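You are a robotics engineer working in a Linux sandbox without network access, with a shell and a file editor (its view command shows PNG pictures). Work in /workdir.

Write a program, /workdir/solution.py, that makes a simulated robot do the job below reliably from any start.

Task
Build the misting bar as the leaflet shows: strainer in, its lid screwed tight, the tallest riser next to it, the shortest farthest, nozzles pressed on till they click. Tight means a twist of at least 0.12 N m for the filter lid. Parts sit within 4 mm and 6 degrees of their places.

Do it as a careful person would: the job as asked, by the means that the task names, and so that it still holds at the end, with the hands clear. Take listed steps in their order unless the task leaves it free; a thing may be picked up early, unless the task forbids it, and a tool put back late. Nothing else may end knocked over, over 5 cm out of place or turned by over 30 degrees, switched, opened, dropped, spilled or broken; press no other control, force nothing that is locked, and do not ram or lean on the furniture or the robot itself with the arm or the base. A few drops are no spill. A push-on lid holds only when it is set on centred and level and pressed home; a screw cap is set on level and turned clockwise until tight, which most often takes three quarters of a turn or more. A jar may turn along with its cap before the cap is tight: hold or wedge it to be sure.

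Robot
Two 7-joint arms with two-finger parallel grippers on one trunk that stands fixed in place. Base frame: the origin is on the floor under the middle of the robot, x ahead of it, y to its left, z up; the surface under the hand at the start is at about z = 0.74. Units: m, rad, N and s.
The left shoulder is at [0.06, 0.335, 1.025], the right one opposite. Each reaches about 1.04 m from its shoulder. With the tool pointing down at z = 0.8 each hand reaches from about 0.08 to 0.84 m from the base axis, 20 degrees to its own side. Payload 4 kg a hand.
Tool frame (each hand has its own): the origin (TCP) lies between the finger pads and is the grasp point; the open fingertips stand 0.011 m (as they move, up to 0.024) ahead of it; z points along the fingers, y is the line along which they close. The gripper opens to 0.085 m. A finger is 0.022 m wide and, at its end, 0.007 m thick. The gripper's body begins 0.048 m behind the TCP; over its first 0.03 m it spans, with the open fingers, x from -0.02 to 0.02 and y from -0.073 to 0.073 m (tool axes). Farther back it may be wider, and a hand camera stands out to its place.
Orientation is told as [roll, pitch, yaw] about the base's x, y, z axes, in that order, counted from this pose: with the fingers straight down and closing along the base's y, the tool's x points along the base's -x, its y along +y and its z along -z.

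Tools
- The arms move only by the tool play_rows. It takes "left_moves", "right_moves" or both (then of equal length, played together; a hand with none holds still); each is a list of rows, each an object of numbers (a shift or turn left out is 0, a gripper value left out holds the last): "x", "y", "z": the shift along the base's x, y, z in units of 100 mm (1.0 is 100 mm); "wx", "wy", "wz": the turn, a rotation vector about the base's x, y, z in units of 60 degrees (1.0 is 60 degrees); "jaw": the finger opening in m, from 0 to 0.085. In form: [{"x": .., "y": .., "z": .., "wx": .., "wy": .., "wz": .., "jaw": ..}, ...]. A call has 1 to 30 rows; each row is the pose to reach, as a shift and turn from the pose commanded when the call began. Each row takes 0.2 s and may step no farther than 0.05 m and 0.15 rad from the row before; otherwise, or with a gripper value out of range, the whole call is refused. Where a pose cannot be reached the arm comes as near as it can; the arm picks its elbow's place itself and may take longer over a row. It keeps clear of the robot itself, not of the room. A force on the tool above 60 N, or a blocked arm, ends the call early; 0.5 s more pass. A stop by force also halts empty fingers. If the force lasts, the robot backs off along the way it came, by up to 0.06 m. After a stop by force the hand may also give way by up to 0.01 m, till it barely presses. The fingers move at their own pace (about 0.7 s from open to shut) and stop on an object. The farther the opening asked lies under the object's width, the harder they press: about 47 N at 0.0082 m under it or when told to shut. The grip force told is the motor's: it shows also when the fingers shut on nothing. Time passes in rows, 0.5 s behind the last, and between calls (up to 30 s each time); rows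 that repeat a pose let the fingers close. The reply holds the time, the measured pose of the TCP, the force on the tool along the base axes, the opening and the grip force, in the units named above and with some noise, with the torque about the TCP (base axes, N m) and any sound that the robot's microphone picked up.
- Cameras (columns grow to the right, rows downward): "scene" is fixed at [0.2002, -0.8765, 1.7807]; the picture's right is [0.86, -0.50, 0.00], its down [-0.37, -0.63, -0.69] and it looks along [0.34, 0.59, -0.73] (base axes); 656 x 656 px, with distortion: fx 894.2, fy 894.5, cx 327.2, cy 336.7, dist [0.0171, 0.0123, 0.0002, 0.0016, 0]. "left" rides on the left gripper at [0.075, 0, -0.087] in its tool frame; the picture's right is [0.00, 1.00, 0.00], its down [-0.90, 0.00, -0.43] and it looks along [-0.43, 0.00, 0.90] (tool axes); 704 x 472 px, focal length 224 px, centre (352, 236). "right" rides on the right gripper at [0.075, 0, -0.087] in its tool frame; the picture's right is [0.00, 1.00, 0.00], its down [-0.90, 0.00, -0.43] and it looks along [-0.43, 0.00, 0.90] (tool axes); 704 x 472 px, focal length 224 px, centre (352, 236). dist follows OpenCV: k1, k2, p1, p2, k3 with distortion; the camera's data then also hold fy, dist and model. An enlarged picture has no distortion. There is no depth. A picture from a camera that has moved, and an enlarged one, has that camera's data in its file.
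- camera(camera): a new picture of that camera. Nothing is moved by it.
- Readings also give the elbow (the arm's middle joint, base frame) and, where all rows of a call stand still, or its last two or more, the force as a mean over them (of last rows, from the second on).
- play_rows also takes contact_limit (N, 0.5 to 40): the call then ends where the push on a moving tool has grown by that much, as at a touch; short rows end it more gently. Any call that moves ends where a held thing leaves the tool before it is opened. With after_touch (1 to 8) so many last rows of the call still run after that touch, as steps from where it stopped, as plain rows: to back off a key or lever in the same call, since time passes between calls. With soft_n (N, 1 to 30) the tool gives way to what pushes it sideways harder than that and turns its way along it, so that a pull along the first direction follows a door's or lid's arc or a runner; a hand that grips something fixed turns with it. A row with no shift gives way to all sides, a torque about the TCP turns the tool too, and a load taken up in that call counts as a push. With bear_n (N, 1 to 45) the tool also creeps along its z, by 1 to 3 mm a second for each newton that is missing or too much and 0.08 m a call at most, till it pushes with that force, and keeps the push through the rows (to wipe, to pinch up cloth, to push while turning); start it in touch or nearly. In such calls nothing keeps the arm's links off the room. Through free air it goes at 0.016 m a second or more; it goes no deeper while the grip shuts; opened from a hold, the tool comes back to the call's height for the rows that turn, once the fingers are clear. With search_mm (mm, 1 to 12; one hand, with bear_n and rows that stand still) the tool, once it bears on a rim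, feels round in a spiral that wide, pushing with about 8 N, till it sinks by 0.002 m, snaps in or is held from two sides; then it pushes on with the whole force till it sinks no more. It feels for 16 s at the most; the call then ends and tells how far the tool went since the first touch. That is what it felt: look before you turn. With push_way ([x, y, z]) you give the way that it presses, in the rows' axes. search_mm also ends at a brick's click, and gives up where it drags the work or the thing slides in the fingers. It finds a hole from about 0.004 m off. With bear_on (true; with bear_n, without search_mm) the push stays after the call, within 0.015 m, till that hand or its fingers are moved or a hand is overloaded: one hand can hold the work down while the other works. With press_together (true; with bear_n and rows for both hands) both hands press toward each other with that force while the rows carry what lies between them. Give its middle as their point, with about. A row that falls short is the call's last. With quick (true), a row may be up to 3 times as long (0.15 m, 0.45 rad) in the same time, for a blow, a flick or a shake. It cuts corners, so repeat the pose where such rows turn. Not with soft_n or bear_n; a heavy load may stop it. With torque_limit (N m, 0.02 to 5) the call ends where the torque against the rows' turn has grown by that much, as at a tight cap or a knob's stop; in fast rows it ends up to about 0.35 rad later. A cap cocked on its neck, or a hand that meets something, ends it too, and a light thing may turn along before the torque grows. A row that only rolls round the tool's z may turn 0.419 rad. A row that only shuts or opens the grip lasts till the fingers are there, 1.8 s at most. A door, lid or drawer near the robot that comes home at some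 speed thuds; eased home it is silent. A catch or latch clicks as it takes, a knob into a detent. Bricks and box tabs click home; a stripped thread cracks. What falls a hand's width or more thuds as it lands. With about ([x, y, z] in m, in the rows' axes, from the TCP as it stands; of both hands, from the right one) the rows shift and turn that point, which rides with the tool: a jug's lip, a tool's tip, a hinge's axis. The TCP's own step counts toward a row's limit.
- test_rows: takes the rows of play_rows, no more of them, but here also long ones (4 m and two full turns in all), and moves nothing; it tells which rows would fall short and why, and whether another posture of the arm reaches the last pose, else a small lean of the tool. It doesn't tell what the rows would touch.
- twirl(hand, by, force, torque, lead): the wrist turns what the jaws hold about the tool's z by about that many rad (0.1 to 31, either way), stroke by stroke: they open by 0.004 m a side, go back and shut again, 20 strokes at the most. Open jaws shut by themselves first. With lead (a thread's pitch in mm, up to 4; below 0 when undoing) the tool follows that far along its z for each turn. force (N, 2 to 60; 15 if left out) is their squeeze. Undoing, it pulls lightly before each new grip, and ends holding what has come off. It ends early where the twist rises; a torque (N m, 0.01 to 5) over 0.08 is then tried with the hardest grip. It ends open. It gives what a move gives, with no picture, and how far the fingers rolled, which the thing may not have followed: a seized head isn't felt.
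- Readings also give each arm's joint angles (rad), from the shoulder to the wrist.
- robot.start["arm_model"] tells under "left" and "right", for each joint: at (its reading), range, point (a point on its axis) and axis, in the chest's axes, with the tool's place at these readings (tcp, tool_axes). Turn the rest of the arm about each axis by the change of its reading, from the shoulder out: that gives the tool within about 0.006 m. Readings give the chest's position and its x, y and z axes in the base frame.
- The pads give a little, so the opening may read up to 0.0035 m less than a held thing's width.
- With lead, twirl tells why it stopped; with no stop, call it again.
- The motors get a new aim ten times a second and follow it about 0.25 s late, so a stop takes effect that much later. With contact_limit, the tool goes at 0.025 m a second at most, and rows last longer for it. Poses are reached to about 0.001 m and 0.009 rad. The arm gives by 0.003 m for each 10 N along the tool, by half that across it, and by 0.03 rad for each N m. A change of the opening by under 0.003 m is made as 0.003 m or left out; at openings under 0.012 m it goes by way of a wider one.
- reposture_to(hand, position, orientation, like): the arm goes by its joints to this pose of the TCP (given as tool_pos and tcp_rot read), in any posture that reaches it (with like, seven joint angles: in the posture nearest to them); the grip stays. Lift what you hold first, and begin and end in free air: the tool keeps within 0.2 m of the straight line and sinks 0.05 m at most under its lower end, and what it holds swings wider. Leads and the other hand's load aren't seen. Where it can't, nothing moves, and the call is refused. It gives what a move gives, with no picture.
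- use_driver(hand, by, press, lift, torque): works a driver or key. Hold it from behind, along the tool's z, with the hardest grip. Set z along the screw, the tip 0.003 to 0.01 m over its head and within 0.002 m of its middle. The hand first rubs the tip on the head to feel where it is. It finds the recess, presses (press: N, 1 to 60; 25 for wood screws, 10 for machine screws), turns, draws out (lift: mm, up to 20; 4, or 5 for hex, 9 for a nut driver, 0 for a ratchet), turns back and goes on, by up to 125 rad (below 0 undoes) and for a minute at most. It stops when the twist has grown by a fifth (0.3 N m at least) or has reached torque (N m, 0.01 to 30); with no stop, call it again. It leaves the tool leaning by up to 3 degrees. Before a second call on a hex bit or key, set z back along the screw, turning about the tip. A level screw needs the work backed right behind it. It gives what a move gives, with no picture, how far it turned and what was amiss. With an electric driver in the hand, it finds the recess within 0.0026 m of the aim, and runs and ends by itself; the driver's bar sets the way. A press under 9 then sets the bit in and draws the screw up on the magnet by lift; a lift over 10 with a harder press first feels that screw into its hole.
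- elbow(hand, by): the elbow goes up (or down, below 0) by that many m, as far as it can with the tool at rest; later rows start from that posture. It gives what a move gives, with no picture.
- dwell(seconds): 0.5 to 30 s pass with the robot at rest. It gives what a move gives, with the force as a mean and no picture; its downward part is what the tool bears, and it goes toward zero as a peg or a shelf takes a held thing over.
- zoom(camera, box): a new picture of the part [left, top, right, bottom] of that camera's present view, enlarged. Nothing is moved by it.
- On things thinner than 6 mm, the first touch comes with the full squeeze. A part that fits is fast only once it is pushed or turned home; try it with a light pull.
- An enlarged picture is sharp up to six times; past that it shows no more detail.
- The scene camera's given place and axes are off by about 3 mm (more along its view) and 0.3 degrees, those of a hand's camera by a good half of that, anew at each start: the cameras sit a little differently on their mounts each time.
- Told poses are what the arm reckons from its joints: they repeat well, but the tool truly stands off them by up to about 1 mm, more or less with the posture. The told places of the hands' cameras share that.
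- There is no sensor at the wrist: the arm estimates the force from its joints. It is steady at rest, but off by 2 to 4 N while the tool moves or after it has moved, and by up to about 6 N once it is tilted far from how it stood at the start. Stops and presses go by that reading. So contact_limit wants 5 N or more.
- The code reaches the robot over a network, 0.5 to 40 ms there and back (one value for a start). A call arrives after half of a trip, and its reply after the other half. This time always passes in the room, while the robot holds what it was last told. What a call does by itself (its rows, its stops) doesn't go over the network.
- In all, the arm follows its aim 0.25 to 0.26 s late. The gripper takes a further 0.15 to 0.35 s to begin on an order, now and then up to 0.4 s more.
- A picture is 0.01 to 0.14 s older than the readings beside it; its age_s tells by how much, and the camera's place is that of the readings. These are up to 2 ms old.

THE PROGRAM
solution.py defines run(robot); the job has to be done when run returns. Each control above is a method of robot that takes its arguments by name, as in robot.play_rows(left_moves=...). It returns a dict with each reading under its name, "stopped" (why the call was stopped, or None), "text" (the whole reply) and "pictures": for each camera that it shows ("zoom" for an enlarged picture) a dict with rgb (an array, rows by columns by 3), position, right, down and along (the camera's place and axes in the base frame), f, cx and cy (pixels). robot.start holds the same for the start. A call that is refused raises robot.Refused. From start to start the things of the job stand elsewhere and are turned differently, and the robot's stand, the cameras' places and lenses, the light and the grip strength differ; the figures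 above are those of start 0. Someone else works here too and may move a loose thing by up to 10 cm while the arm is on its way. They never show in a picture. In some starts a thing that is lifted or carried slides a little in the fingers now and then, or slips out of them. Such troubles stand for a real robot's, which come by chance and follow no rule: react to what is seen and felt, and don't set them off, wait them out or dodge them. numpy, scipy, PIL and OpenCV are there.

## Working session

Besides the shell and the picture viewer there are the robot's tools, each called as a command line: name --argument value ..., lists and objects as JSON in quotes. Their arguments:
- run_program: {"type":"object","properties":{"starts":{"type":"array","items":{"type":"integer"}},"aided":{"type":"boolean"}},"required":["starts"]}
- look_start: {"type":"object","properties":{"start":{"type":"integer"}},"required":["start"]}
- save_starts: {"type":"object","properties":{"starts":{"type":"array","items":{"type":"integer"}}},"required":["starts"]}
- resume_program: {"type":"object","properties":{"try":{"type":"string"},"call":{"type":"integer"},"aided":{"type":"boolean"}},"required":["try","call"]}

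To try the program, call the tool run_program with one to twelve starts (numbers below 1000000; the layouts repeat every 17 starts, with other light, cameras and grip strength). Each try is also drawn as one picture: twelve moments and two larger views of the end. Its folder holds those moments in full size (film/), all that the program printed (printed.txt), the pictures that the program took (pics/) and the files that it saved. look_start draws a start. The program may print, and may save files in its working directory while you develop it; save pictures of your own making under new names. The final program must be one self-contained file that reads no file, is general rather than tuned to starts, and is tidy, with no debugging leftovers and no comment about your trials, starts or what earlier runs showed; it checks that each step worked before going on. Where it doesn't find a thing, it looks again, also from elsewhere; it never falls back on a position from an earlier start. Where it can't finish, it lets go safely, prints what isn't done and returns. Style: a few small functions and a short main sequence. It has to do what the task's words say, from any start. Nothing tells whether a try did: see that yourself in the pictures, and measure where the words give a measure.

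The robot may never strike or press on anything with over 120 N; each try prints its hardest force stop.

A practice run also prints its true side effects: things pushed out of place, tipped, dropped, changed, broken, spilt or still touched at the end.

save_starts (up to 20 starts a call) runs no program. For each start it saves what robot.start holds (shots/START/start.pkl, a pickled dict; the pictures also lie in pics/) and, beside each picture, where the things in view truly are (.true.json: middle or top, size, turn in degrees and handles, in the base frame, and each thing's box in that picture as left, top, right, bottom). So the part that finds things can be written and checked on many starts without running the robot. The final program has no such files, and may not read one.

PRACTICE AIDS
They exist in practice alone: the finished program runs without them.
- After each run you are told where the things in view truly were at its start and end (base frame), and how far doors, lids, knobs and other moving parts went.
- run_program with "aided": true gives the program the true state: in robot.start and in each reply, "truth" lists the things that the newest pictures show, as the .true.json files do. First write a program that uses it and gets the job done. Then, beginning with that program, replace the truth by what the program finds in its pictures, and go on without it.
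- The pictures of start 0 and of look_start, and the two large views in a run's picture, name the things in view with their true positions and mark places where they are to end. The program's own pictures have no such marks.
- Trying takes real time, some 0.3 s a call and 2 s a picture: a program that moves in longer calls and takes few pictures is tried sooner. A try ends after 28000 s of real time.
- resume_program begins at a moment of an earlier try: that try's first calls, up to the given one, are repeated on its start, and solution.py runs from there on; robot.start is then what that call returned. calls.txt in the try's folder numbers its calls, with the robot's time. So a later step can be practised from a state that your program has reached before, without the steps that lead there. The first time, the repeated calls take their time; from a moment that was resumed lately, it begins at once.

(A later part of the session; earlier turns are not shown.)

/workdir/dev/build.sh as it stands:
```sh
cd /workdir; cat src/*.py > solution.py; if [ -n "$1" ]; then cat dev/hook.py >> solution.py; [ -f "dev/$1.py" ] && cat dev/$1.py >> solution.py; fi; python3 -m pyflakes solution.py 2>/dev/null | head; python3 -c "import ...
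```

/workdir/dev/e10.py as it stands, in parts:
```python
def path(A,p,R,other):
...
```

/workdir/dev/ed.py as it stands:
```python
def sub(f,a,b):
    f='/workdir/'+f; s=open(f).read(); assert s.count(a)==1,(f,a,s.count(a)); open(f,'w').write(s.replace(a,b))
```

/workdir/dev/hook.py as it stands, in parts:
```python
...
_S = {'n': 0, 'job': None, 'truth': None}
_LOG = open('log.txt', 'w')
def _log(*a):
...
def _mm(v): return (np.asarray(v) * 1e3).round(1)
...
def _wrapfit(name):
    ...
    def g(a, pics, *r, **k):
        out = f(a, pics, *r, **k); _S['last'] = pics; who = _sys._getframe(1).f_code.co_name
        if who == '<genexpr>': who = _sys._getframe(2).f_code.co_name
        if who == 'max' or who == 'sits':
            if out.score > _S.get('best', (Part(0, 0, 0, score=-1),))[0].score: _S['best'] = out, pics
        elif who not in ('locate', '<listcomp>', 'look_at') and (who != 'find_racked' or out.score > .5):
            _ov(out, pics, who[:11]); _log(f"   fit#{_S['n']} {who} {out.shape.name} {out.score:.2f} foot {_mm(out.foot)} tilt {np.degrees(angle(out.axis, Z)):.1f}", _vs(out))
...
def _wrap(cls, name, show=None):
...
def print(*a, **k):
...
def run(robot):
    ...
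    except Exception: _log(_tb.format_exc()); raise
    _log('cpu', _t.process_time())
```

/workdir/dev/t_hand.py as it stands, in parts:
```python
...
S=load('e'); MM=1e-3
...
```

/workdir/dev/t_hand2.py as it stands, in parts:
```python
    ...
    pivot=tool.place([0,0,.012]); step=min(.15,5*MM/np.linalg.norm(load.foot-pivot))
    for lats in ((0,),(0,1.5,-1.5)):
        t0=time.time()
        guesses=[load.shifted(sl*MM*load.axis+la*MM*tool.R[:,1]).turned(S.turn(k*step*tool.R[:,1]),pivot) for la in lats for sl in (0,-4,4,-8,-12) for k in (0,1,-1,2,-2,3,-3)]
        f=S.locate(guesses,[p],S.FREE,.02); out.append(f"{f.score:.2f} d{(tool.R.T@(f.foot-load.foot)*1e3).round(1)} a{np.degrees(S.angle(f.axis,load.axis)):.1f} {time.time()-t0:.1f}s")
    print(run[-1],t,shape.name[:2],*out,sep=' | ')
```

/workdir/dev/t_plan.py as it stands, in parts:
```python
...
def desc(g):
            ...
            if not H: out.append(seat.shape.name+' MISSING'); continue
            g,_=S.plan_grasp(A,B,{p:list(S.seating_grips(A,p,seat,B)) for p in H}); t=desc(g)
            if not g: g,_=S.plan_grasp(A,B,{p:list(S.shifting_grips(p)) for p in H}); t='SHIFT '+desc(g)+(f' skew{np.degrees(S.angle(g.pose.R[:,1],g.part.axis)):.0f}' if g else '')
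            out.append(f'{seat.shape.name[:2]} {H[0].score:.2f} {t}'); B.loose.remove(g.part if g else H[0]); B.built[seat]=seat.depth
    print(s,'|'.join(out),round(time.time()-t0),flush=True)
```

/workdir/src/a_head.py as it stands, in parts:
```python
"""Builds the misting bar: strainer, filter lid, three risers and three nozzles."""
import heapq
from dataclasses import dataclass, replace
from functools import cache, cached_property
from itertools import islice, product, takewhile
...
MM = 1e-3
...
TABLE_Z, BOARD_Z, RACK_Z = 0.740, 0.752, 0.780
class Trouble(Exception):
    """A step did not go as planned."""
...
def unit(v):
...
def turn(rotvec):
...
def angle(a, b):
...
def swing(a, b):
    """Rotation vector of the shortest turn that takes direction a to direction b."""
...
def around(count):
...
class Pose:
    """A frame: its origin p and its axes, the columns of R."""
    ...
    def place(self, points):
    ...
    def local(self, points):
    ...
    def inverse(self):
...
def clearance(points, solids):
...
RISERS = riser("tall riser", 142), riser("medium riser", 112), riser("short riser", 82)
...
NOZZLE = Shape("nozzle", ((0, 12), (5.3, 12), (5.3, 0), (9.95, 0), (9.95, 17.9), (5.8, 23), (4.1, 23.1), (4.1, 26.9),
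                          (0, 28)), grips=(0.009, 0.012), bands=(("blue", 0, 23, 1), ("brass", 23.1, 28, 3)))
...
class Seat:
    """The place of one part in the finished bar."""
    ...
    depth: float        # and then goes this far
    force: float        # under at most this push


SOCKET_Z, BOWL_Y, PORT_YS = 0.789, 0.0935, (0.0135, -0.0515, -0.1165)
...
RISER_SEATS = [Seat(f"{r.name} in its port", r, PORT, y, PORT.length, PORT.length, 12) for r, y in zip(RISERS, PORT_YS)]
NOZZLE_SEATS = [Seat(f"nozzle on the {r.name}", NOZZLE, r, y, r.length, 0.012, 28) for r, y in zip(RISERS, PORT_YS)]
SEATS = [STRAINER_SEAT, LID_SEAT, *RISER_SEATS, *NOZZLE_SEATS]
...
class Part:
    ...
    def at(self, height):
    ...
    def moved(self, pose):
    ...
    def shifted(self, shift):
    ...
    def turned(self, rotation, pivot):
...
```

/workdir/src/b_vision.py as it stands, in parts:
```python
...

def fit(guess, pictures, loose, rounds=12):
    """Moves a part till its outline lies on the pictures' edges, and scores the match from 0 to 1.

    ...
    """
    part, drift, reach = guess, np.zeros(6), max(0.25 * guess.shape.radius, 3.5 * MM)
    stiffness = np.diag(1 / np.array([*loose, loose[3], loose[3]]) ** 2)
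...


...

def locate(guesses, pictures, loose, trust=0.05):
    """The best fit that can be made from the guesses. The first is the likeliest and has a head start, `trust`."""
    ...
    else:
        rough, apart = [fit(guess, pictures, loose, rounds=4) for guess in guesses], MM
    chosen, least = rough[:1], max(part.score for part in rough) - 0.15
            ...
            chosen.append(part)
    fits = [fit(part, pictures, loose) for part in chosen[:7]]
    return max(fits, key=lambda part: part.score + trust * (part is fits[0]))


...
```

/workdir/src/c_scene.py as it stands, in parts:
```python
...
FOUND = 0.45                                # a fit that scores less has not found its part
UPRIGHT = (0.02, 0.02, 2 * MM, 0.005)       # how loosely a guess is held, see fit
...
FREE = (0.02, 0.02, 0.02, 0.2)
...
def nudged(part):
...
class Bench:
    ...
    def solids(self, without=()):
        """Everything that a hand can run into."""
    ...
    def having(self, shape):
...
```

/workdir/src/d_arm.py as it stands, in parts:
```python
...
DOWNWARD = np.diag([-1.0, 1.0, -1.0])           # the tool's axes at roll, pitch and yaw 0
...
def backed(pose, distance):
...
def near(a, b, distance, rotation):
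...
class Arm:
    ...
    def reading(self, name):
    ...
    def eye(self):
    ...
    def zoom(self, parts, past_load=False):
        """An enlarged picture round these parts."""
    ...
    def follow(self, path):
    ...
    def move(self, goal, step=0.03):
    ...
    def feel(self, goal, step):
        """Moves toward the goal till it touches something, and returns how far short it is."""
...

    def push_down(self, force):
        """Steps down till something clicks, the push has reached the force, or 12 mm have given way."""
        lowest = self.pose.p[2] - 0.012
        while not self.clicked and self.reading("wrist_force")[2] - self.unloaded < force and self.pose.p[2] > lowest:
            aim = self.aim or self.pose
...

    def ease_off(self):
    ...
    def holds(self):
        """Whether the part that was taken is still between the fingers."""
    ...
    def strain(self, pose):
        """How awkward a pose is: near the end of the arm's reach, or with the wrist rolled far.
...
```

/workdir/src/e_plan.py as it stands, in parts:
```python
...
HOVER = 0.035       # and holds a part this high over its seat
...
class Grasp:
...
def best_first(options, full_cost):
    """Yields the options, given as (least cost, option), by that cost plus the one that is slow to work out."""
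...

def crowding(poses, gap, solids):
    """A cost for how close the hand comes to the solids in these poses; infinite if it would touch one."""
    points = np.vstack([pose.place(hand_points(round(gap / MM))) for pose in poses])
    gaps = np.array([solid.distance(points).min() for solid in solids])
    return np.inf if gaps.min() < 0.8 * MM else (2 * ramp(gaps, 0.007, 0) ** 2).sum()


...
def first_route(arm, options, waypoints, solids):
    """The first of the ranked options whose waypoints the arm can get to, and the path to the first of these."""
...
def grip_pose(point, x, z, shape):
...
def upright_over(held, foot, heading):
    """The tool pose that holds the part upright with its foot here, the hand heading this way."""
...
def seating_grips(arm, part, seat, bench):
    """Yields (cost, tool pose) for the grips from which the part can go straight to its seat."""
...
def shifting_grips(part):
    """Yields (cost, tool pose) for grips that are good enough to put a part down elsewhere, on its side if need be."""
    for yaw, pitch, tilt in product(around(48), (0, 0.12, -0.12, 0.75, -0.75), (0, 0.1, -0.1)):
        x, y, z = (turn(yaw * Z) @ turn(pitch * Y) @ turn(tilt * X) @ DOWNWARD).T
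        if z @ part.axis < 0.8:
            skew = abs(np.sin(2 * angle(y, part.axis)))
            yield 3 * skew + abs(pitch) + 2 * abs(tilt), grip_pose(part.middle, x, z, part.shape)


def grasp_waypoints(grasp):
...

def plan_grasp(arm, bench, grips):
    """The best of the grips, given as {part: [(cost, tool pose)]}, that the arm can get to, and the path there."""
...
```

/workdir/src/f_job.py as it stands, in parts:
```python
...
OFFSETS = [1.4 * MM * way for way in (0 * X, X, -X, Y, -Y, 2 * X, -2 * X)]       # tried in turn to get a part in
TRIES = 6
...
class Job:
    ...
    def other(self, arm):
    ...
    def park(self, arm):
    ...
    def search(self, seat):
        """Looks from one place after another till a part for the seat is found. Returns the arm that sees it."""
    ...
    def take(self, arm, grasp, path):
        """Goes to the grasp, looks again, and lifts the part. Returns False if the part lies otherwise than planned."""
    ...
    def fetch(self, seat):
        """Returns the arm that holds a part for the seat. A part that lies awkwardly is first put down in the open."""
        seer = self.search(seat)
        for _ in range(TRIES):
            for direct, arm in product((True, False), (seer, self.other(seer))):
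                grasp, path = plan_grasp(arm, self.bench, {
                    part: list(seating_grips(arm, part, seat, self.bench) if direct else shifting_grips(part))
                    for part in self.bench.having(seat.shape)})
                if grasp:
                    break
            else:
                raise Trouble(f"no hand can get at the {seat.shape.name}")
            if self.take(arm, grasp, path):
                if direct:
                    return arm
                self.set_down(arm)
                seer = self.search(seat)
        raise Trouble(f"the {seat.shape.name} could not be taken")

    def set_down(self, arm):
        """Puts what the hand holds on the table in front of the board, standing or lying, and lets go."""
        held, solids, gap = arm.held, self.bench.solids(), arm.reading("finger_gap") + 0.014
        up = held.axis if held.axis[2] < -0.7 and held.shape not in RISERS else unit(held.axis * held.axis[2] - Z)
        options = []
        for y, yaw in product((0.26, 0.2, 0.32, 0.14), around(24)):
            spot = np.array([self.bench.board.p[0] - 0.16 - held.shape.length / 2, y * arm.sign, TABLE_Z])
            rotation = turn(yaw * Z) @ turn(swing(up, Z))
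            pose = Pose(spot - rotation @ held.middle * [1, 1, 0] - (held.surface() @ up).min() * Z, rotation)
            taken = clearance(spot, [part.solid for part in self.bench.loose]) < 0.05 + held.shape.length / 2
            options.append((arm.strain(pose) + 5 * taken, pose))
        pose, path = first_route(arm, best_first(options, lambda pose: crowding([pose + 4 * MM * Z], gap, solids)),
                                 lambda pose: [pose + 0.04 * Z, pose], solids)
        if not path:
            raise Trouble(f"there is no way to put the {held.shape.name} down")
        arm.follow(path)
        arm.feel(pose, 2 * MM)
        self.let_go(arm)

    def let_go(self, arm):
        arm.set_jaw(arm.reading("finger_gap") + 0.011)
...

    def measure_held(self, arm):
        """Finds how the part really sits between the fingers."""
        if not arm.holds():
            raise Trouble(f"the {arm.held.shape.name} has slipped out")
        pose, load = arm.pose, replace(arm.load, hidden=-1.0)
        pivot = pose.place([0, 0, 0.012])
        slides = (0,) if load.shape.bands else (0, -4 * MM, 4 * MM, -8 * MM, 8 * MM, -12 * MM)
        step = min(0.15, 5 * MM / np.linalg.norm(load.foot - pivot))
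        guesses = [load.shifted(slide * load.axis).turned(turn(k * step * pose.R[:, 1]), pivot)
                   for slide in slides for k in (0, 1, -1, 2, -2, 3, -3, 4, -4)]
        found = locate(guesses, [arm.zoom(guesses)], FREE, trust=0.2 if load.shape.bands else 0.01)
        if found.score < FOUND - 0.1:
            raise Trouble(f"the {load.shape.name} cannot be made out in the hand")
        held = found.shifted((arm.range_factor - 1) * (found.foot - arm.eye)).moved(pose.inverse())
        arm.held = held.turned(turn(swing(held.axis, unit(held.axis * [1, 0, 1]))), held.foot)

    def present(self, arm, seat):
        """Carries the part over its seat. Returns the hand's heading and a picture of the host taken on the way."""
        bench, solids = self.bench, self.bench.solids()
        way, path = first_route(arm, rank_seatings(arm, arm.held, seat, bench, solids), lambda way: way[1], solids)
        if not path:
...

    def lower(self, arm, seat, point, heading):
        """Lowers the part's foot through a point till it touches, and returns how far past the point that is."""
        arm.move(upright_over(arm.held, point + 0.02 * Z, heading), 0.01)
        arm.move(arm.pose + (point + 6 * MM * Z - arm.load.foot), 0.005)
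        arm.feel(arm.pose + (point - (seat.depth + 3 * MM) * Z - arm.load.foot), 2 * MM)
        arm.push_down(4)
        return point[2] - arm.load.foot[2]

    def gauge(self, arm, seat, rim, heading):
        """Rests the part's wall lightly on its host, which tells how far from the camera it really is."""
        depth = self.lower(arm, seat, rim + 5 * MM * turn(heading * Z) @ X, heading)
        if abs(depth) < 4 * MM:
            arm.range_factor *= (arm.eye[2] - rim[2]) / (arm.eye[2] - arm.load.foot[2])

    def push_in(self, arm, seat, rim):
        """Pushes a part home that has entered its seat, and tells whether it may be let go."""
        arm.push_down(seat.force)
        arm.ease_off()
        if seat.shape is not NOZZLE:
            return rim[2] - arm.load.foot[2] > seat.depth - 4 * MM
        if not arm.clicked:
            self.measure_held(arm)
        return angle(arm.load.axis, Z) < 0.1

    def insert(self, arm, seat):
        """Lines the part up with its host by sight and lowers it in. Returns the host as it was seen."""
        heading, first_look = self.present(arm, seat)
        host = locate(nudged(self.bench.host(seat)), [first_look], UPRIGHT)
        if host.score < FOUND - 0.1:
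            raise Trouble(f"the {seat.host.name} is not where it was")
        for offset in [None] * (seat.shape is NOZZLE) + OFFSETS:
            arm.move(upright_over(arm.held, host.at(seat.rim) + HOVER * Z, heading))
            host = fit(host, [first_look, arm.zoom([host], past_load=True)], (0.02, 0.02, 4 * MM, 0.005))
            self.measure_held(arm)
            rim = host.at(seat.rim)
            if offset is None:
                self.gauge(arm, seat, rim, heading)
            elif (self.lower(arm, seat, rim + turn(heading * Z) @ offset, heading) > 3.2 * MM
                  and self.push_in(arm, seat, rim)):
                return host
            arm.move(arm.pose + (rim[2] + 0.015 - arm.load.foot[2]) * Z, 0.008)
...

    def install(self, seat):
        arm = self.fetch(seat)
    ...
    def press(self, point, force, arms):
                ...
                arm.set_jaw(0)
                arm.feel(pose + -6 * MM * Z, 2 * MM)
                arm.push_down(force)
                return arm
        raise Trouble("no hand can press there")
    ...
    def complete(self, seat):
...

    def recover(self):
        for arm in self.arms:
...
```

```bash
cd /workdir && cat > dev/p1.py <<'EOF'
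import sys; sys.path.insert(0,'dev')
from ed import sub
sub('src/b_vision.py','''def fit(guess, pictures, loose, rounds=12):''','''def fit(guess, pictures, loose, rounds=12, reach=None):''')
sub('src/b_vision.py','''    part, drift, reach = guess, np.zeros(6), max(0.25 * guess.shape.radius, 3.5 * MM)''','''    part, drift, reach = guess, np.zeros(6), reach or max(0.25 * guess.shape.radius, 3.5 * MM)''')
sub('src/b_vision.py','''def locate(guesses, pictures, loose, trust=0.05):''','''def locate(guesses, pictures, loose, trust=0.05, reach=None):''')
sub('src/b_vision.py','''[fit(guess, pictures, loose, rounds=4) for''','''[fit(guess, pictures, loose, 4, reach) for''')
sub('src/b_vision.py','''[fit(part, pictures, loose) for part''','''[fit(part, pictures, loose, reach=reach) for part''')
EOF
python3 dev/p1.py; python3 - <<'EOF'
s=open('/workdir/dev/t_hand2.py').read()
s=s.replace("for lats in ((0,),(0,1.5,-1.5)):","lats=(0,1.5,-1.5)\n    for reach,loose in ((2*MM,S.FREE),(1.3*MM,S.FREE),(1.5*MM,(MM,MM,MM,.01))):").replace("S.FREE,.02)","loose,.02,reach)").replace(" {time.time()-t0:.1f}s","")
open('/workdir/dev/t_hand2.py','w').write(s)
EOF
python3 dev/t_hand2.py | sed 's/  */ /g'
```

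```text
9 | 313.3 | ta | 0.80 d[-1.7 1.4 0.2] a0.5 | 0.80 d[-1.7 1.3 0.2] a0.5 | 0.80 d[-1.6 1.4 0.1] a0.5
9 | 315.4 | ta | 0.66 d[-1.2 1.1 0.7] a0.5 | 0.74 d[-1.6 1.3 0.1] a0.5 | 0.69 d[-0.6 1.4 -2.5] a0.6
9 | 351.6 | me | 0.78 d[-0.6 1.2 0.2] a0.7 | 0.78 d[-0.6 1.2 0.2] a0.7 | 0.77 d[-0.5 1.2 -0. ] a0.6
9 | 353.5 | me | 0.77 d[-0.7 1.3 0.4] a0.6 | 0.77 d[-0.7 1.3 0.3] a0.6 | 0.77 d[-0.6 1.3 -0. ] a0.6
9 | 394.5 | sh | 0.71 d[-0.8 1.6 0.4] a0.7 | 0.71 d[-0.8 1.6 0.3] a0.7 | 0.71 d[-0.6 1.6 0. ] a0.8
9 | 396.1 | sh | 0.68 d[-1.1 1.6 1.1] a0.6 | 0.67 d[-1.1 1.6 1.1] a0.6 | 0.67 d[-0.7 1.6 0.3] a0.6
0 | 259.1 | ta | 0.79 d[-0.9 0.2 -1.2] a0.3 | 0.79 d[-0.9 0.2 -1.2] a0.3 | 0.78 d[-1.1 0.2 -0.8] a0.3
0 | 261.1 | ta | 0.79 d[-1.1 0.2 -1. ] a0.3 | 0.79 d[-1.1 0.2 -1. ] a0.3 | 0.79 d[-1.2 0.2 -0.7] a0.3
0 | 295.8 | me | 0.70 d[-3.3 1.6 -0.1] a1.1 | 0.70 d[-3.3 1.6 -0.1] a1.0 | 0.69 d[-3.1 1.6 -0. ] a0.9
0 | 297.8 | me | 0.71 d[-3.4 1.5 -0.1] a1.1 | 0.71 d[-3.4 1.5 -0.2] a1.1 | 0.69 d[-3. 1.5 0.1] a0.8
0 | 330.3 | sh | 0.66 d[-2.3 1.1 0.1] a0.8 | 0.66 d[-2.3 1.1 0.1] a0.8 | 0.66 d[-2.2 1.1 0.2] a0.6
0 | 331.9 | sh | 0.66 d[-2.4 1. 0.3] a0.6 | 0.66 d[-2.4 1. 0.2] a0.7 | 0.65 d[-2.1 1. 0.2] a0.5
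1 | 274.6 | ta | 0.77 d[-1.9 0.8 2.6] a0.2 | 0.77 d[-1.9 0.8 2.6] a0.2 | 0.77 d[-1.5 0.8 1.7] a0.3
1 | 276.5 | ta | 0.79 d[-2.2 0.8 3.1] a0.2 | 0.79 d[-2.2 0.8 3. ] a0.2 | 0.78 d[-1.8 0.8 2. ] a0.3
1 | 314.8 | me | 0.78 d[-0.7 1.2 -0.4] a0.5 | 0.78 d[-0.6 1.2 -0.4] a0.5 | 0.79 d[-0.6 1.2 -0.4] a0.5
1 | 316.6 | me | 0.79 d[-0.8 1.2 -0.2] a0.4 | 0.80 d[-0.8 1.2 -0.2] a0.4 | 0.77 d[ 0. 1.1 -2. ] a0.6
1 | 351.2 | sh | 0.73 d[-1.1 0.1 0.3] a0.7 | 0.73 d[-1.1 0.1 0.3] a0.7 | 0.73 d[-1.1 0.1 0.1] a0.7
1 | 352.8 | sh | 0.72 d[-1.4 0.2 0.6] a0.7 | 0.72 d[-1.4 0.2 0.6] a0.7 | 0.72 d[-1.3 0.2 0.4] a0.7
5 | 252.2 | ta | 0.77 d[-0.2 0.6 -0.3] a0.4 | 0.77 d[-0.2 0.6 -0.4] a0.4 | 0.77 d[-0.3 0.6 -0.2] a0.4
5 | 254.2 | ta | 0.76 d[-0.7 0.7 -0. ] a0.4 | 0.77 d[-0.7 0.6 -0.1] a0.5 | 0.77 d[-0.6 0.7 -0.2] a0.4
5 | 292.2 | me | 0.75 d[-0.4 0.3 0.4] a0.6 | 0.74 d[-0.5 0.3 0.5] a0.6 | 0.74 d[-0.3 0.4 0.2] a0.6
5 | 294.1 | me | 0.75 d[-0.9 0.4 0.8] a0.6 | 0.75 d[-0.9 0.4 0.8] a0.6 | 0.76 d[-0.7 0.5 0.3] a0.6
5 | 328.2 | sh | 0.67 d[-0.3 0.8 0.3] a0.6 | 0.68 d[-0.5 0.8 0.8] a0.6 | 0.67 d[-0.3 0.8 0.4] a0.6
5 | 330.0 | sh | 0.69 d[-0.8 0.8 1.5] a0.4 | 0.70 d[-0.8 0.8 1.4] a0.4 | 0.68 d[-0.4 0.8 0.7] a0.5
```

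```bash
cd /workdir && cat > dev/p1.py <<'EOF'
import sys; sys.path.insert(0,'dev')
from ed import sub
# --- planning
sub('src/e_plan.py','''def crowding(poses, gap, solids):
    """A cost for how close the hand comes to the solids in these poses; infinite if it would touch one."""
''','''def crowding(poses, gap, solids, margin=MM):
    """A cost for how close the hand comes to the solids in these poses; infinite within the margin."""
''')
sub('src/e_plan.py','''gaps.min() < 0.8 * MM else''','''gaps.min() < margin else''')
sub('src/e_plan.py','''    for yaw, pitch, tilt in product(around(48), (0, 0.12, -0.12, 0.75, -0.75), (0, 0.1, -0.1)):
        x, y, z = (turn(yaw * Z) @ turn(pitch * Y) @ turn(tilt * X) @ DOWNWARD).T
        if z @ part.axis < 0.8:
            skew = abs(np.sin(2 * angle(y, part.axis)))
            yield 3 * skew + abs(pitch) + 2 * abs(tilt), grip_pose(part.middle, x, z, part.shape)
''','''    heading = np.arctan2(part.axis[1], part.axis[0])
    for yaw, pitch, tilt in product(heading + around(24), (0, 0.12, -0.12, 0.75, -0.75), (0, 0.1, -0.1)):
        x, y, z = (turn(yaw * Z) @ turn(pitch * Y) @ turn(tilt * X) @ DOWNWARD).T
        cost = 3 * abs(np.sin(2 * angle(y, part.axis))) + abs(pitch) + 2 * abs(tilt)
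        if z @ part.axis < 0.8:
            for aside in (0, 5 * MM, -5 * MM):
                yield cost + 0.2 * bool(aside), grip_pose(part.middle + aside * x, x, z, part.shape)
''')
a=open('src/e_plan.py').read(); i=a.index('def plan_grasp')
a=a[:i]+'''def plan_grasp(arm, bench, grips, margin):
    """The best of the grips, given as {part: [(cost, tool pose)]}, that the arm can get to, and the path there."""
    options = []
    for part, poses in grips.items():
        surface = part.surface()
        for cost, pose in poses:
            width = 2 * abs(pose.local(surface)[:, 1]).max()
            cost += sum(2 for failed in bench.failed_grasps if near(failed, pose, 0.015, 0.3))
            cost += max(map(arm.strain, grasp_waypoints(Grasp(part, pose, width))))
            options += [(cost + extra, Grasp(part, pose, width + play))
                        for play, extra in ((0.016, 0), (0.01, 0.3), (0.007, 0.8)) if width + play < 0.085]
    others = {part: bench.solids(without=[part]) for part in grips}

    def crowded(grasp):
        approach = [backed(grasp.pose, distance) for distance in (0, 0.02, 0.04)]
        return (crowding(approach, grasp.opening, others[grasp.part], margin)
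                + crowding([grasp.pose], 0.085, [grasp.part.solid]))

    return first_route(arm, best_first(options, crowded), grasp_waypoints, bench.solids())
'''
open('src/e_plan.py','w').write(a)
EOF
python3 dev/p1.py; python3 - <<'EOF'
s=open('/workdir/dev/t_plan.py').read()
i=s.index("            g,_=S.plan_grasp"); j=s.index("            out.append(f'{seat")
s=s[:i]+'''            if seat.shape is not S.NOZZLE and len(sys.argv)>1: B.loose.remove(H[0]); B.built[seat]=seat.depth; continue
            D={p:list(S.seating_grips(A,p,seat,B)) for p in H}; Sh={p:list(S.shifting_grips(p)) for p in H}
            for m,G in ((3e-3,D),(3e-3,Sh),(1e-3,D),(1e-3,Sh)):
                g,_=S.plan_grasp(A,B,G,m)
                if g: break
            t=desc(g)+f' m{m*1e3:.0f}'
            if g and G is Sh:
                t='SHIFT '+t+f' skew{np.degrees(S.angle(g.pose.R[:,1],g.part.axis)):.0f} x{g.pose.local(g.part.middle)[0]*1e3:.0f}'
                g1,_=S.plan_grasp(A,B,D,1e-3); t+=' (d1 '+desc(g1)+')'
'''+s[j:]
open('/workdir/dev/t_plan.py','w').write(s)
EOF
(python3 dev/t_plan.py 2 4 7 8 10 11 12 9 > /tmp/p1.txt 2>&1 &  python3 dev/t_plan.py 14 15 16 0 1 3 5 6 13 > /tmp/p2.txt 2>&1; wait); cat /tmp/p1.txt /tmp/p2.txt
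```

```text
2 no 0.81 b83 t7 o36 m3|no 0.74 SHIFT b109 t0 o44 m3 skew0 x0 (d1 NONE)|no 0.74 SHIFT b-90 t0 o36 m3 skew90 x5 (d1 NONE) 28
4 no 0.75 b90 t0 o36 m3|no 0.70 b90 t0 o36 m3|no 0.68 b83 t7 o36 m3 9
7 no 0.76 b90 t0 o36 m3|no 0.73 b83 t7 o36 m3|no 0.73 SHIFT b109 t0 o44 m3 skew0 x-5 (d1 NONE) 16
8 no 0.77 b90 t0 o36 m3|no 0.77 b90 t0 o36 m3|no 0.77 SHIFT b-101 t0 o44 m3 skew0 x5 (d1 NONE) 17
10 no 0.74 b90 t0 o36 m3|no 0.74 b97 t7 o36 m3|no 0.73 SHIFT b-90 t0 o36 m3 skew90 x5 (d1 NONE) 15
11 no 0.76 b90 t0 o36 m3|no 0.73 b90 t0 o36 m3|no 0.73 SHIFT b58 t0 o44 m1 skew0 x-5 (d1 NONE) 35
12 no 0.75 b90 t0 o36 m3|no 0.73 b90 t6 o36 m3|no 0.73 SHIFT b90 t0 o48 m3 skew165 x5 (d1 NONE) 16
9 no 0.76 b90 t0 o36 m3|no 0.76 b12 t12 o36 m3|no 0.68 b90 t0 o36 m3 10
14 no 0.75 SHIFT b93 t7 o44 m3 skew0 x0 (d1 b90 t6 o36)|no 0.75 SHIFT b-90 t0 o36 m3 skew90 x5 (d1 NONE)|no 0.75 SHIFT b-145 t0 o50 m3 skew135 x5 (d1 NONE) 46
15 no 0.73 b90 t0 o36 m3|no 0.72 b90 t5 o36 m3|no 0.72 SHIFT b86 t7 o44 m3 skew0 x-0 (d1 NONE) 24
16 no 0.78 b97 t7 o36 m3|no 0.78 b90 t0 o36 m3|no 0.78 SHIFT b90 t0 o30 m3 skew90 x-5 (d1 NONE) 19
0 no 0.68 b90 t0 o36 m3|no 0.68 b90 t0 o36 m3|no 0.68 SHIFT b93 t0 o44 m3 skew0 x0 (d1 b90 t6 o30) 15
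1 no 0.79 b90 t0 o36 m3|no 0.79 b90 t0 o36 m3|no 0.79 b90 t0 o36 m3 8
3 no 0.73 b90 t0 o36 m3|no 0.73 b90 t0 o36 m3|no 0.65 b83 t7 o36 m3 11
5 no 0.74 b90 t0 o30 m3|no 0.74 b12 t12 o36 m3|no 0.69 b90 t0 o36 m3 10
6 no 0.81 b90 t0 o36 m3|no 0.81 b90 t0 o36 m3|no 0.81 b83 t7 o36 m3 9
13 no 0.73 b90 t0 o36 m3|no 0.73 b90 t0 o36 m3|no 0.72 b97 t7 o36 m3 8
```

```bash
cd /workdir && cat > dev/p1.py <<'EOF'
import sys; sys.path.insert(0,'dev')
from ed import sub
sub('src/e_plan.py','''            for aside in (0, 5 * MM, -5 * MM):
                yield cost + 0.2 * bool(aside), grip_pose(part.middle + aside * x, x, z, part.shape)
''','''            for aside in (0, 3.5, -3.5, 6.5, -6.5):
                yield cost + (aside / 9) ** 2, grip_pose(part.middle + aside * MM * x, x, z, part.shape)
''')
sub('src/d_arm.py','''    def push_down(self, force):
        """Steps down till something clicks, the push has reached the force, or 12 mm have given way."""
        lowest = self.pose.p[2] - 0.012
''','''    def push_down(self, force, farthest):
        """Steps down till something clicks, the push has reached the force, or the tool has gone that far."""
        lowest = self.pose.p[2] - farthest
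''')
F='src/f_job.py'
sub(F,'''        seer = self.search(seat)
        for _ in range(TRIES):
            for direct, arm in product((True, False), (seer, self.other(seer))):
                grasp, path = plan_grasp(arm, self.bench, {
                    part: list(seating_grips(arm, part, seat, self.bench) if direct else shifting_grips(part))
                    for part in self.bench.having(seat.shape)})
                if grasp:
                    break
            else:
                raise Trouble(f"no hand can get at the {seat.shape.name}")
            if self.take(arm, grasp, path):
                if direct:
                    return arm
                self.set_down(arm)
                seer = self.search(seat)
''','''        seer, margins = self.search(seat), (2.5 * MM, MM)
        for _ in range(TRIES):
            for margin, direct, arm in product(margins, (True, False), (seer, self.other(seer))):
                grasp, path = plan_grasp(arm, self.bench, {
                    part: list(seating_grips(arm, part, seat, self.bench) if direct else shifting_grips(part))
                    for part in self.bench.having(seat.shape)}, margin)
                if grasp:
                    break
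            else:
                raise Trouble(f"no hand can get at the {seat.shape.name}")
            if self.take(arm, grasp, path):
                if direct:
                    return arm
                self.set_down(arm)
                seer, margins = self.search(seat), (MM,)
''')
a=open(F).read(); i=a.index('    def set_down'); j=a.index('    def let_go')
a=a[:i]+'''    def set_down(self, arm):
        """Puts what the hand holds on the table in front of the board, handy for the next grasp, and lets go."""
        held, solids, gap = arm.held, self.bench.solids(), arm.reading("finger_gap") + 0.014
        level = held.axis if held.axis[2] < -0.7 and held.shape not in RISERS else unit(held.axis * held.axis[2] - Z)
        options = []
        for (up, cost), y, yaw in product(((level, 0), (-Z, 3)), (0.26, 0.2, 0.32, 0.14), around(24)):
            spot = np.array([self.bench.board.p[0] - 0.16 - held.shape.length / 2, y * arm.sign, TABLE_Z])
            rotation = turn(yaw * Z) @ turn(swing(up, Z))
            pose = Pose(spot - rotation @ held.middle * [1, 1, 0] - (held.surface() @ up).min() * Z, rotation)
            taken = clearance(spot, [part.solid for part in self.bench.loose]) < 0.05 + held.shape.length / 2
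            options.append((cost + arm.strain(pose) + 5 * taken - X @ rotation @ held.axis, pose))
        pose, path = first_route(arm, best_first(options, lambda pose: crowding([pose + 4 * MM * Z], gap, solids)),
                                 lambda pose: [pose + 0.04 * Z, pose], solids)
        if not path:
            raise Trouble(f"there is no way to put the {held.shape.name} down")
        arm.follow(path)
        arm.feel(pose, 2 * MM)
        self.let_go(arm)

'''+a[j:]
i=a.index('    def measure_held'); j=a.index('    def present')
a=a[:i]+'''    def measure_held(self, arm):
        """Finds how the part really sits between the fingers."""
        if not arm.holds():
            raise Trouble(f"the {arm.held.shape.name} has slipped out")
        pose, load = arm.pose, replace(arm.load, hidden=-1.0)
        pivot = pose.place([0, 0, 0.012])
        step = min(0.15, 4 * MM / np.linalg.norm(load.foot - pivot))
        guesses = [load.turned(turn(k * step * pose.R[:, 1]), pivot) for k in (0, 1, -1, 2, -2, 3, -3, 4, -4)]
        if load.shape.bands:
            found = locate(guesses, [arm.zoom(guesses)], FREE, trust=0.2)
        else:
            guesses = [guess.shifted((slide * guess.axis + aside * pose.R[:, 1]) * MM)
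                       for guess, slide, aside in product(guesses, (0, -4, 4, -8, 8, -12), (0, 1.5, -1.5))]
            found = locate(guesses, [arm.zoom(guesses)], FREE, trust=0.02, reach=1.5 * MM)
        if found.score < FOUND - 0.1:
            raise Trouble(f"the {load.shape.name} cannot be made out in the hand")
        held = found.shifted((arm.range_factor - 1) * (found.foot - arm.eye)).moved(pose.inverse())
        arm.held = held.turned(turn(swing(held.axis, unit(held.axis * [1, 0, 1]))), held.foot)

'''+a[j:]
i=a.index('    def lower'); j=a.index('    def install')
a=a[:i]+'''    def lower(self, arm, seat, point, heading):
        """Lowers the part's foot through a point till it touches, and returns how far past the point that is."""
        arm.move(upright_over(arm.held, point + 0.02 * Z, heading), 0.01)
        arm.move(arm.pose + (point + 6 * MM * Z - arm.load.foot), 0.005)
        arm.push_down(4, arm.feel(arm.pose + (point - (seat.depth + 4 * MM) * Z - arm.load.foot), 2 * MM))
        return point[2] - arm.load.foot[2]

    def gauge(self, arm, seat, rim, heading):
        """Rests the part's wall lightly on its host, which tells how far from the camera it really is."""
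        depth = self.lower(arm, seat, rim + 5 * MM * turn(heading * Z) @ X, heading)
        if abs(depth) > 7 * MM:
            raise Trouble(f"the {seat.host.name} is not where it seems to be")
        arm.range_factor *= (arm.eye[2] - rim[2]) / (arm.eye[2] - arm.load.foot[2])

    def push_in(self, arm, seat, rim):
        """Pushes a part home that has entered its seat, and tells whether it may be let go."""
        arm.push_down(seat.force, arm.load.foot[2] - rim[2] + seat.depth + 5 * MM)
        arm.ease_off()
        if seat.shape is not NOZZLE:
            return rim[2] - arm.load.foot[2] > seat.depth - 5 * MM
        if not arm.clicked:
            self.measure_held(arm)
        return angle(arm.load.axis, Z) < 0.1

    def insert(self, arm, seat):
        """Lines the part up with its host by sight and lowers it in. Returns the host as it was seen."""
        heading, first_look = self.present(arm, seat)
        host = locate(nudged(self.bench.host(seat)), [first_look], UPRIGHT)
        if host.score < FOUND - 0.1:
            raise Trouble(f"the {seat.host.name} is not where it was")
        for count, offset in enumerate([None] * (seat.shape is NOZZLE) + OFFSETS):
            arm.move(upright_over(arm.held, host.at(seat.rim) + HOVER * Z, heading))
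            if count % 3 == 0:
                host = fit(host, [first_look, arm.zoom([host], past_load=True)], (0.02, 0.02, 4 * MM, 0.005))
            self.measure_held(arm)
            rim = host.at(seat.rim)
            if offset is None:
                self.gauge(arm, seat, rim, heading)
            elif (self.lower(arm, seat, rim + turn(heading * Z) @ offset, heading) > seat.entered
                  and self.push_in(arm, seat, rim)):
                return host
            arm.move(arm.pose + (rim[2] + 0.015 - arm.load.foot[2]) * Z, 0.008)
        raise Trouble(f"the {seat.shape.name} does not go in")

'''+a[j:]
open(F,'w').write(a)
sub(F,'''                arm.feel(pose + -6 * MM * Z, 2 * MM)
                arm.push_down(force)
''','''                arm.push_down(force, arm.feel(pose + -0.016 * Z, 2 * MM))
''')
a=open(F).read(); i=a.index('    def recover')
a=a[:i]+'''    def free_hands(self):
        for arm in self.arms:
            if arm.holds():
                self.set_down(arm)
            arm.held = None

    def attempt(self, step):
        for _ in range(TRIES):
            try:
                self.free_hands()
                return step()
            except Trouble as trouble:
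                print(f"Trying again: {trouble}")
        raise Trouble(f"{TRIES} tries have failed")

    def missing(self):
        return [seat for seat in SEATS if seat not in self.done]

    def build(self):
        """Works on the first seat that is not done. After trouble, and at the end, it looks over what is built."""
        tries = Counter()
        while self.missing():
            seat = self.missing()[0]
            tries[seat] += 1
            if tries[seat] > TRIES:
                raise Trouble(f"{TRIES} tries have failed")
            try:
                self.complete(seat)
            except Trouble as trouble:
                print(f"Trying again: {trouble}")
            if seat not in self.done or not self.missing():
                self.attempt(self.inspect)

    def clear_hands(self):
        for arm in self.arms:
            self.park(arm)


def run(robot):
    job = Job(robot)
    try:
        job.attempt(job.look_round)
        job.build()
    except Trouble as trouble:
        print(f"Giving up: {trouble}")
    try:
        job.attempt(job.clear_hands)
    except Trouble:
        print("The hands could not be cleared")
    missing = [seat.name for seat in job.missing()]
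    print("Not done: " + ", ".join(missing) if missing else "The misting bar is built.")
'''
open(F,'w').write(a)
H='src/a_head.py'
sub(H,'import heapq\n','import heapq\nfrom collections import Counter\n')
sub(H,'''    force: float        # under at most this push
''','''    force: float        # under at most this push
    entered: float = 3.2 * MM       # felt deeper than this, it is in the opening and not on the rim
''')
sub(H,'''NOZZLE_SEATS = [Seat(f"nozzle on the {r.name}", NOZZLE, r, y, r.length, 0.012, 28) for r, y in zip(RISERS, PORT_YS)]''',
'''NOZZLE_SEATS = [Seat(f"nozzle on the {r.name}", NOZZLE, r, y, r.length, 0.012, 28, 1.8 * MM)
                for r, y in zip(RISERS, PORT_YS)]''')
EOF
python3 dev/p1.py; grep -n "push_down" src/*.py dev/hook.py
```

```text
src/d_arm.py:148:    def push_down(self, force, farthest):
src/f_job.py:167:        arm.push_down(4, arm.feel(arm.pose + (point - (seat.depth + 4 * MM) * Z - arm.load.foot), 2 * MM))
src/f_job.py:179:        arm.push_down(seat.force, arm.load.foot[2] - rim[2] + seat.depth + 5 * MM)
src/f_job.py:231:                arm.push_down(force, arm.feel(pose + -0.016 * Z, 2 * MM))
dev/hook.py:61:_wrap(Arm, 'push_down', lambda s, a, o: a[0] > 4 and _log('  pushed', _mm(s.pose.p), 'F', s.reading('wrist_force'), 'from', s.unloaded, 'aim', _mm((s.aim or s.pose).p - s.pose.p), 'click', s.clicked))
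```

```bash
cd /workdir && python3 - <<'EOF'
import sys; sys.path.insert(0,'dev')
from ed import sub
sub('dev/hook.py',"""_wrap(Arm, 'push_down', lambda s, a, o: a[0] > 4 and _log('  pushed', _mm(s.pose.p), 'F', s.reading('wrist_force'), 'from', s.unloaded, 'aim', _mm((s.aim or s.pose).p - s.pose.p), 'click', s.clicked))""",
"""_pd = Arm.push_down
def _push(s, f, far):
    _S['curve'] = []; z = s.pose.p[2]; _pd(s, f, far)
    if f > 4: _log('  pushed', _mm(s.pose.p), 'F', s.reading('wrist_force'), 'from', s.unloaded, 'click', s.clicked, ' '.join('%.1f/%.0f' % ((z - a) * 1e3, b - s.unloaded) for a, b in _S['curve']))
Arm.push_down = _push
_wrap(Arm, 'play', lambda s, a, o: _S.setdefault('curve', []).append((s.pose.p[2], s.reading('wrist_force')[2])))""")
sub('dev/hook.py',"""        if who == '<genexpr>':""","""        if name == 'locate': _CASES.append(dict(who=who, t=_S['job'].left.readings['clock'], guesses=[(x.shape.name, x.foot, x.axis, x.hidden) for x in a], r=r, k=k, pics=[(p.f, p.centre, p.eye) for p in pics], truth=_S['truth'], out=(out.foot, out.axis, out.score), n=_S['n'] + 1))
        if who == '<genexpr>':""")
sub('dev/hook.py',"_LOG = open('log.txt', 'w')","_LOG = open('log.txt', 'w'); _CASES = []")
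sub('dev/hook.py',"""    _log('cpu', _t.process_time())""","""    finally:
        import pickle; pickle.dump(_CASES, open('cases.pkl', 'wb'))
    _log('cpu', _t.process_time())""")
EOF
sh dev/build.sh dbg
```

```text
1377 solution.py
```

run_program --starts '[2,8,11,14]' --aided true

```text
start 2: the program ran to its end; ended at 1026 s after 798 calls; force stops 0; side effects: none; picture: runs/023_start2/film.png
truly, at the start (base frame, m): strainer middle [0.579, 0.22, 0.778], turned -58.0 degrees; tall riser middle [0.68, -0.117, 0.827], turned -90.0 degrees; medium riser middle [0.74, -0.117, 0.812], turned -90.0 degrees; short riser middle [0.62, -0.117, 0.797], turned -90.0 degrees; filter lid middle [0.73, 0.333, 0.769], turned -90.0 degrees; mist nozzle middle [0.658, -0.154, 0.762], turned -103.0 degrees; mist nozzle middle [0.712, -0.157, 0.762], turned -5.0 degrees; mist nozzle middle [0.766, -0.165, 0.762], turned 120.0 degrees; mist manifold middle [0.68, 0.099, 0.789], turned -90.0 degrees; green potting board middle [0.67, 0.098, 0.76], turned -90.0 degrees
truly, at the end (base frame, m): tall riser middle [0.453, -0.322, 0.748], turned -97.0 degrees; medium riser middle [0.741, -0.116, 0.812], turned -90.0 degrees; short riser middle [0.621, -0.117, 0.797], turned -90.0 degrees; filter lid middle [0.681, 0.194, 0.829], turned -98.0 degrees; mist nozzle middle [0.661, -0.154, 0.762], turned -15.0 degrees; mist nozzle middle [0.714, -0.155, 0.762], turned 84.0 degrees; mist nozzle middle [0.771, -0.163, 0.763], turned 25.0 degrees
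Trying again: the tall riser does not go in
Trying again: no hand can get at the tall riser
Trying again: no hand can get at the tall riser
Trying again: no hand can get at the tall riser
Trying again: no hand can get at the tall riser
Trying again: no hand can get at the tall riser
Giving up: 6 tries have failed
Not done: tall riser in its port, medium riser in its port, short riser in its port, nozzle on the tall riser, nozzle on the medium riser, nozzle on the short riser

start 8: the program ran to its end; ended at 759 s after 482 calls; force stops 0; side effects: none; picture: runs/023_start8/film.png
truly, at the start (base frame, m): strainer middle [0.578, 0.222, 0.778], turned 63.0 degrees; tall riser middle [0.68, -0.217, 0.827], turned -90.0 degrees; medium riser middle [0.74, -0.217, 0.812], turned -90.0 degrees; short riser middle [0.62, -0.217, 0.797], turned -90.0 degrees; filter lid middle [0.772, 0.283, 0.769], turned -99.0 degrees; mist nozzle middle [0.657, -0.312, 0.762], turned 12.0 degrees; mist nozzle middle [0.68, -0.25, 0.762], turned 4.0 degrees; mist nozzle middle [0.753, -0.323, 0.762], turned -34.0 degrees; mist manifold middle [0.68, 0.0, 0.789], turned -90.0 degrees; green potting board middle [0.67, -0.002, 0.76], turned -90.0 degrees
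truly, at the end (base frame, m): tall riser middle [0.681, 0.014, 0.86], turned -68.0 degrees; medium riser middle [0.681, -0.051, 0.845], turned -77.0 degrees; short riser middle [0.682, -0.116, 0.83], turned -79.0 degrees; filter lid middle [0.681, 0.094, 0.829], turned -116.0 degrees; mist nozzle middle [0.681, 0.014, 0.933], turned -157.0 degrees; mist nozzle middle [0.68, -0.051, 0.903], turned -166.0 degrees; mist nozzle middle [0.889, -0.213, 0.751], turned 50.0 degrees
Trying again: the right arm stopped: stopped in row 8 (right hand): the held thing left the tool; the commanded pose is now the measured one
Trying again: no hand can get at the nozzle
Trying again: no hand can get at the nozzle
Trying again: no hand can get at the nozzle
Trying again: no hand can get at the nozzle
Trying again: no hand can get at the nozzle
Trying again: no hand can get at the nozzle
Giving up: 6 tries have failed
Not done: nozzle on the short riser

start 11: the program ran to its end; ended at 1009 s after 949 calls; force stops 0; side effects: none; picture: runs/023_start11/film.png
truly, at the start (base frame, m): strainer middle [0.65, 0.249, 0.778], turned -175.0 degrees; tall riser middle [0.68, -0.217, 0.827], turned -90.0 degrees; medium riser middle [0.74, -0.217, 0.812], turned -90.0 degrees; short riser middle [0.62, -0.217, 0.797], turned -90.0 degrees; filter lid middle [0.782, 0.293, 0.769], turned -69.0 degrees; mist nozzle middle [0.637, -0.274, 0.762], turned -51.0 degrees; mist nozzle middle [0.629, -0.379, 0.751], turned -144.0 degrees; mist nozzle middle [0.732, -0.343, 0.75], turned -83.0 degrees; mist manifold middle [0.68, 0.0, 0.789], turned -90.0 degrees
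truly, at the end (base frame, m): tall riser middle [0.682, 0.014, 0.86], turned -73.0 degrees; medium riser middle [0.682, -0.051, 0.845], turned -71.0 degrees; short riser middle [0.683, -0.116, 0.83], turned -80.0 degrees; filter lid middle [0.681, 0.094, 0.829], turned -83.0 degrees; mist nozzle middle [0.687, -0.046, 0.91], turned -134.0 degrees; mist nozzle middle [0.681, 0.013, 0.934], turned -129.0 degrees; mist nozzle middle [0.732, -0.343, 0.75], turned -85.0 degrees
Trying again: the nozzle has slipped out
Trying again: the right arm stopped: stopped in row 4 (right hand): the held thing left the tool; the commanded pose is now the measured one
Trying again: no medium riser is in sight
Trying again: no medium riser is in sight
Trying again: no medium riser is in sight
Trying again: no hand can get at the medium riser
Trying again: no medium riser is in sight
Giving up: 6 tries have failed
Not done: medium riser in its port, nozzle on the medium riser, nozzle on the short riser

start 14: the program ran to its end; ended at 611 s after 431 calls; force stops 0; side effects: none; picture: runs/023_start14/film.png
truly, at the start (base frame, m): strainer middle [0.454, 0.253, 0.754], turned -97.0 degrees; tall riser middle [0.63, -0.167, 0.827], turned -90.0 degrees; medium riser middle [0.69, -0.167, 0.812], turned -90.0 degrees; short riser middle [0.57, -0.167, 0.797], turned -90.0 degrees; filter lid middle [0.687, 0.302, 0.769], turned -23.0 degrees; mist nozzle middle [0.567, -0.207, 0.762], turned -23.0 degrees; mist nozzle middle [0.71, -0.299, 0.751], turned 100.0 degrees; mist nozzle middle [0.79, -0.217, 0.751], turned -153.0 degrees; mist manifold middle [0.63, 0.05, 0.789], turned -90.0 degrees; green potting board middle [0.62, 0.048, 0.76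], turned -90.0 degrees
truly, at the end (base frame, m): tall riser middle [0.637, -0.162, 0.827], turned -101.0 degrees; medium riser middle [0.692, -0.166, 0.812], turned -90.0 degrees; short riser middle [0.573, -0.167, 0.797], turned -90.0 degrees; filter lid middle [0.632, 0.144, 0.829], turned -37.0 degrees; mist nozzle middle [0.574, -0.205, 0.763], turned 22.0 degrees; mist nozzle middle [0.71, -0.299, 0.751], turned 100.0 degrees; mist nozzle middle [0.79, -0.217, 0.751], turned -153.0 degrees
Trying again: the tall riser is no longer where it was
Trying again: the tall riser is no longer where it was
Trying again: the tall riser is no longer where it was
Trying again: the tall riser is no longer where it was
Trying again: the tall riser is no longer where it was
Trying again: no hand can get at the tall riser
Giving up: 6 tries have failed
Not done: tall riser in its port, medium riser in its port, short riser in its port, nozzle on the tall riser, nozzle on the medium riser, nozzle on the short riser
```

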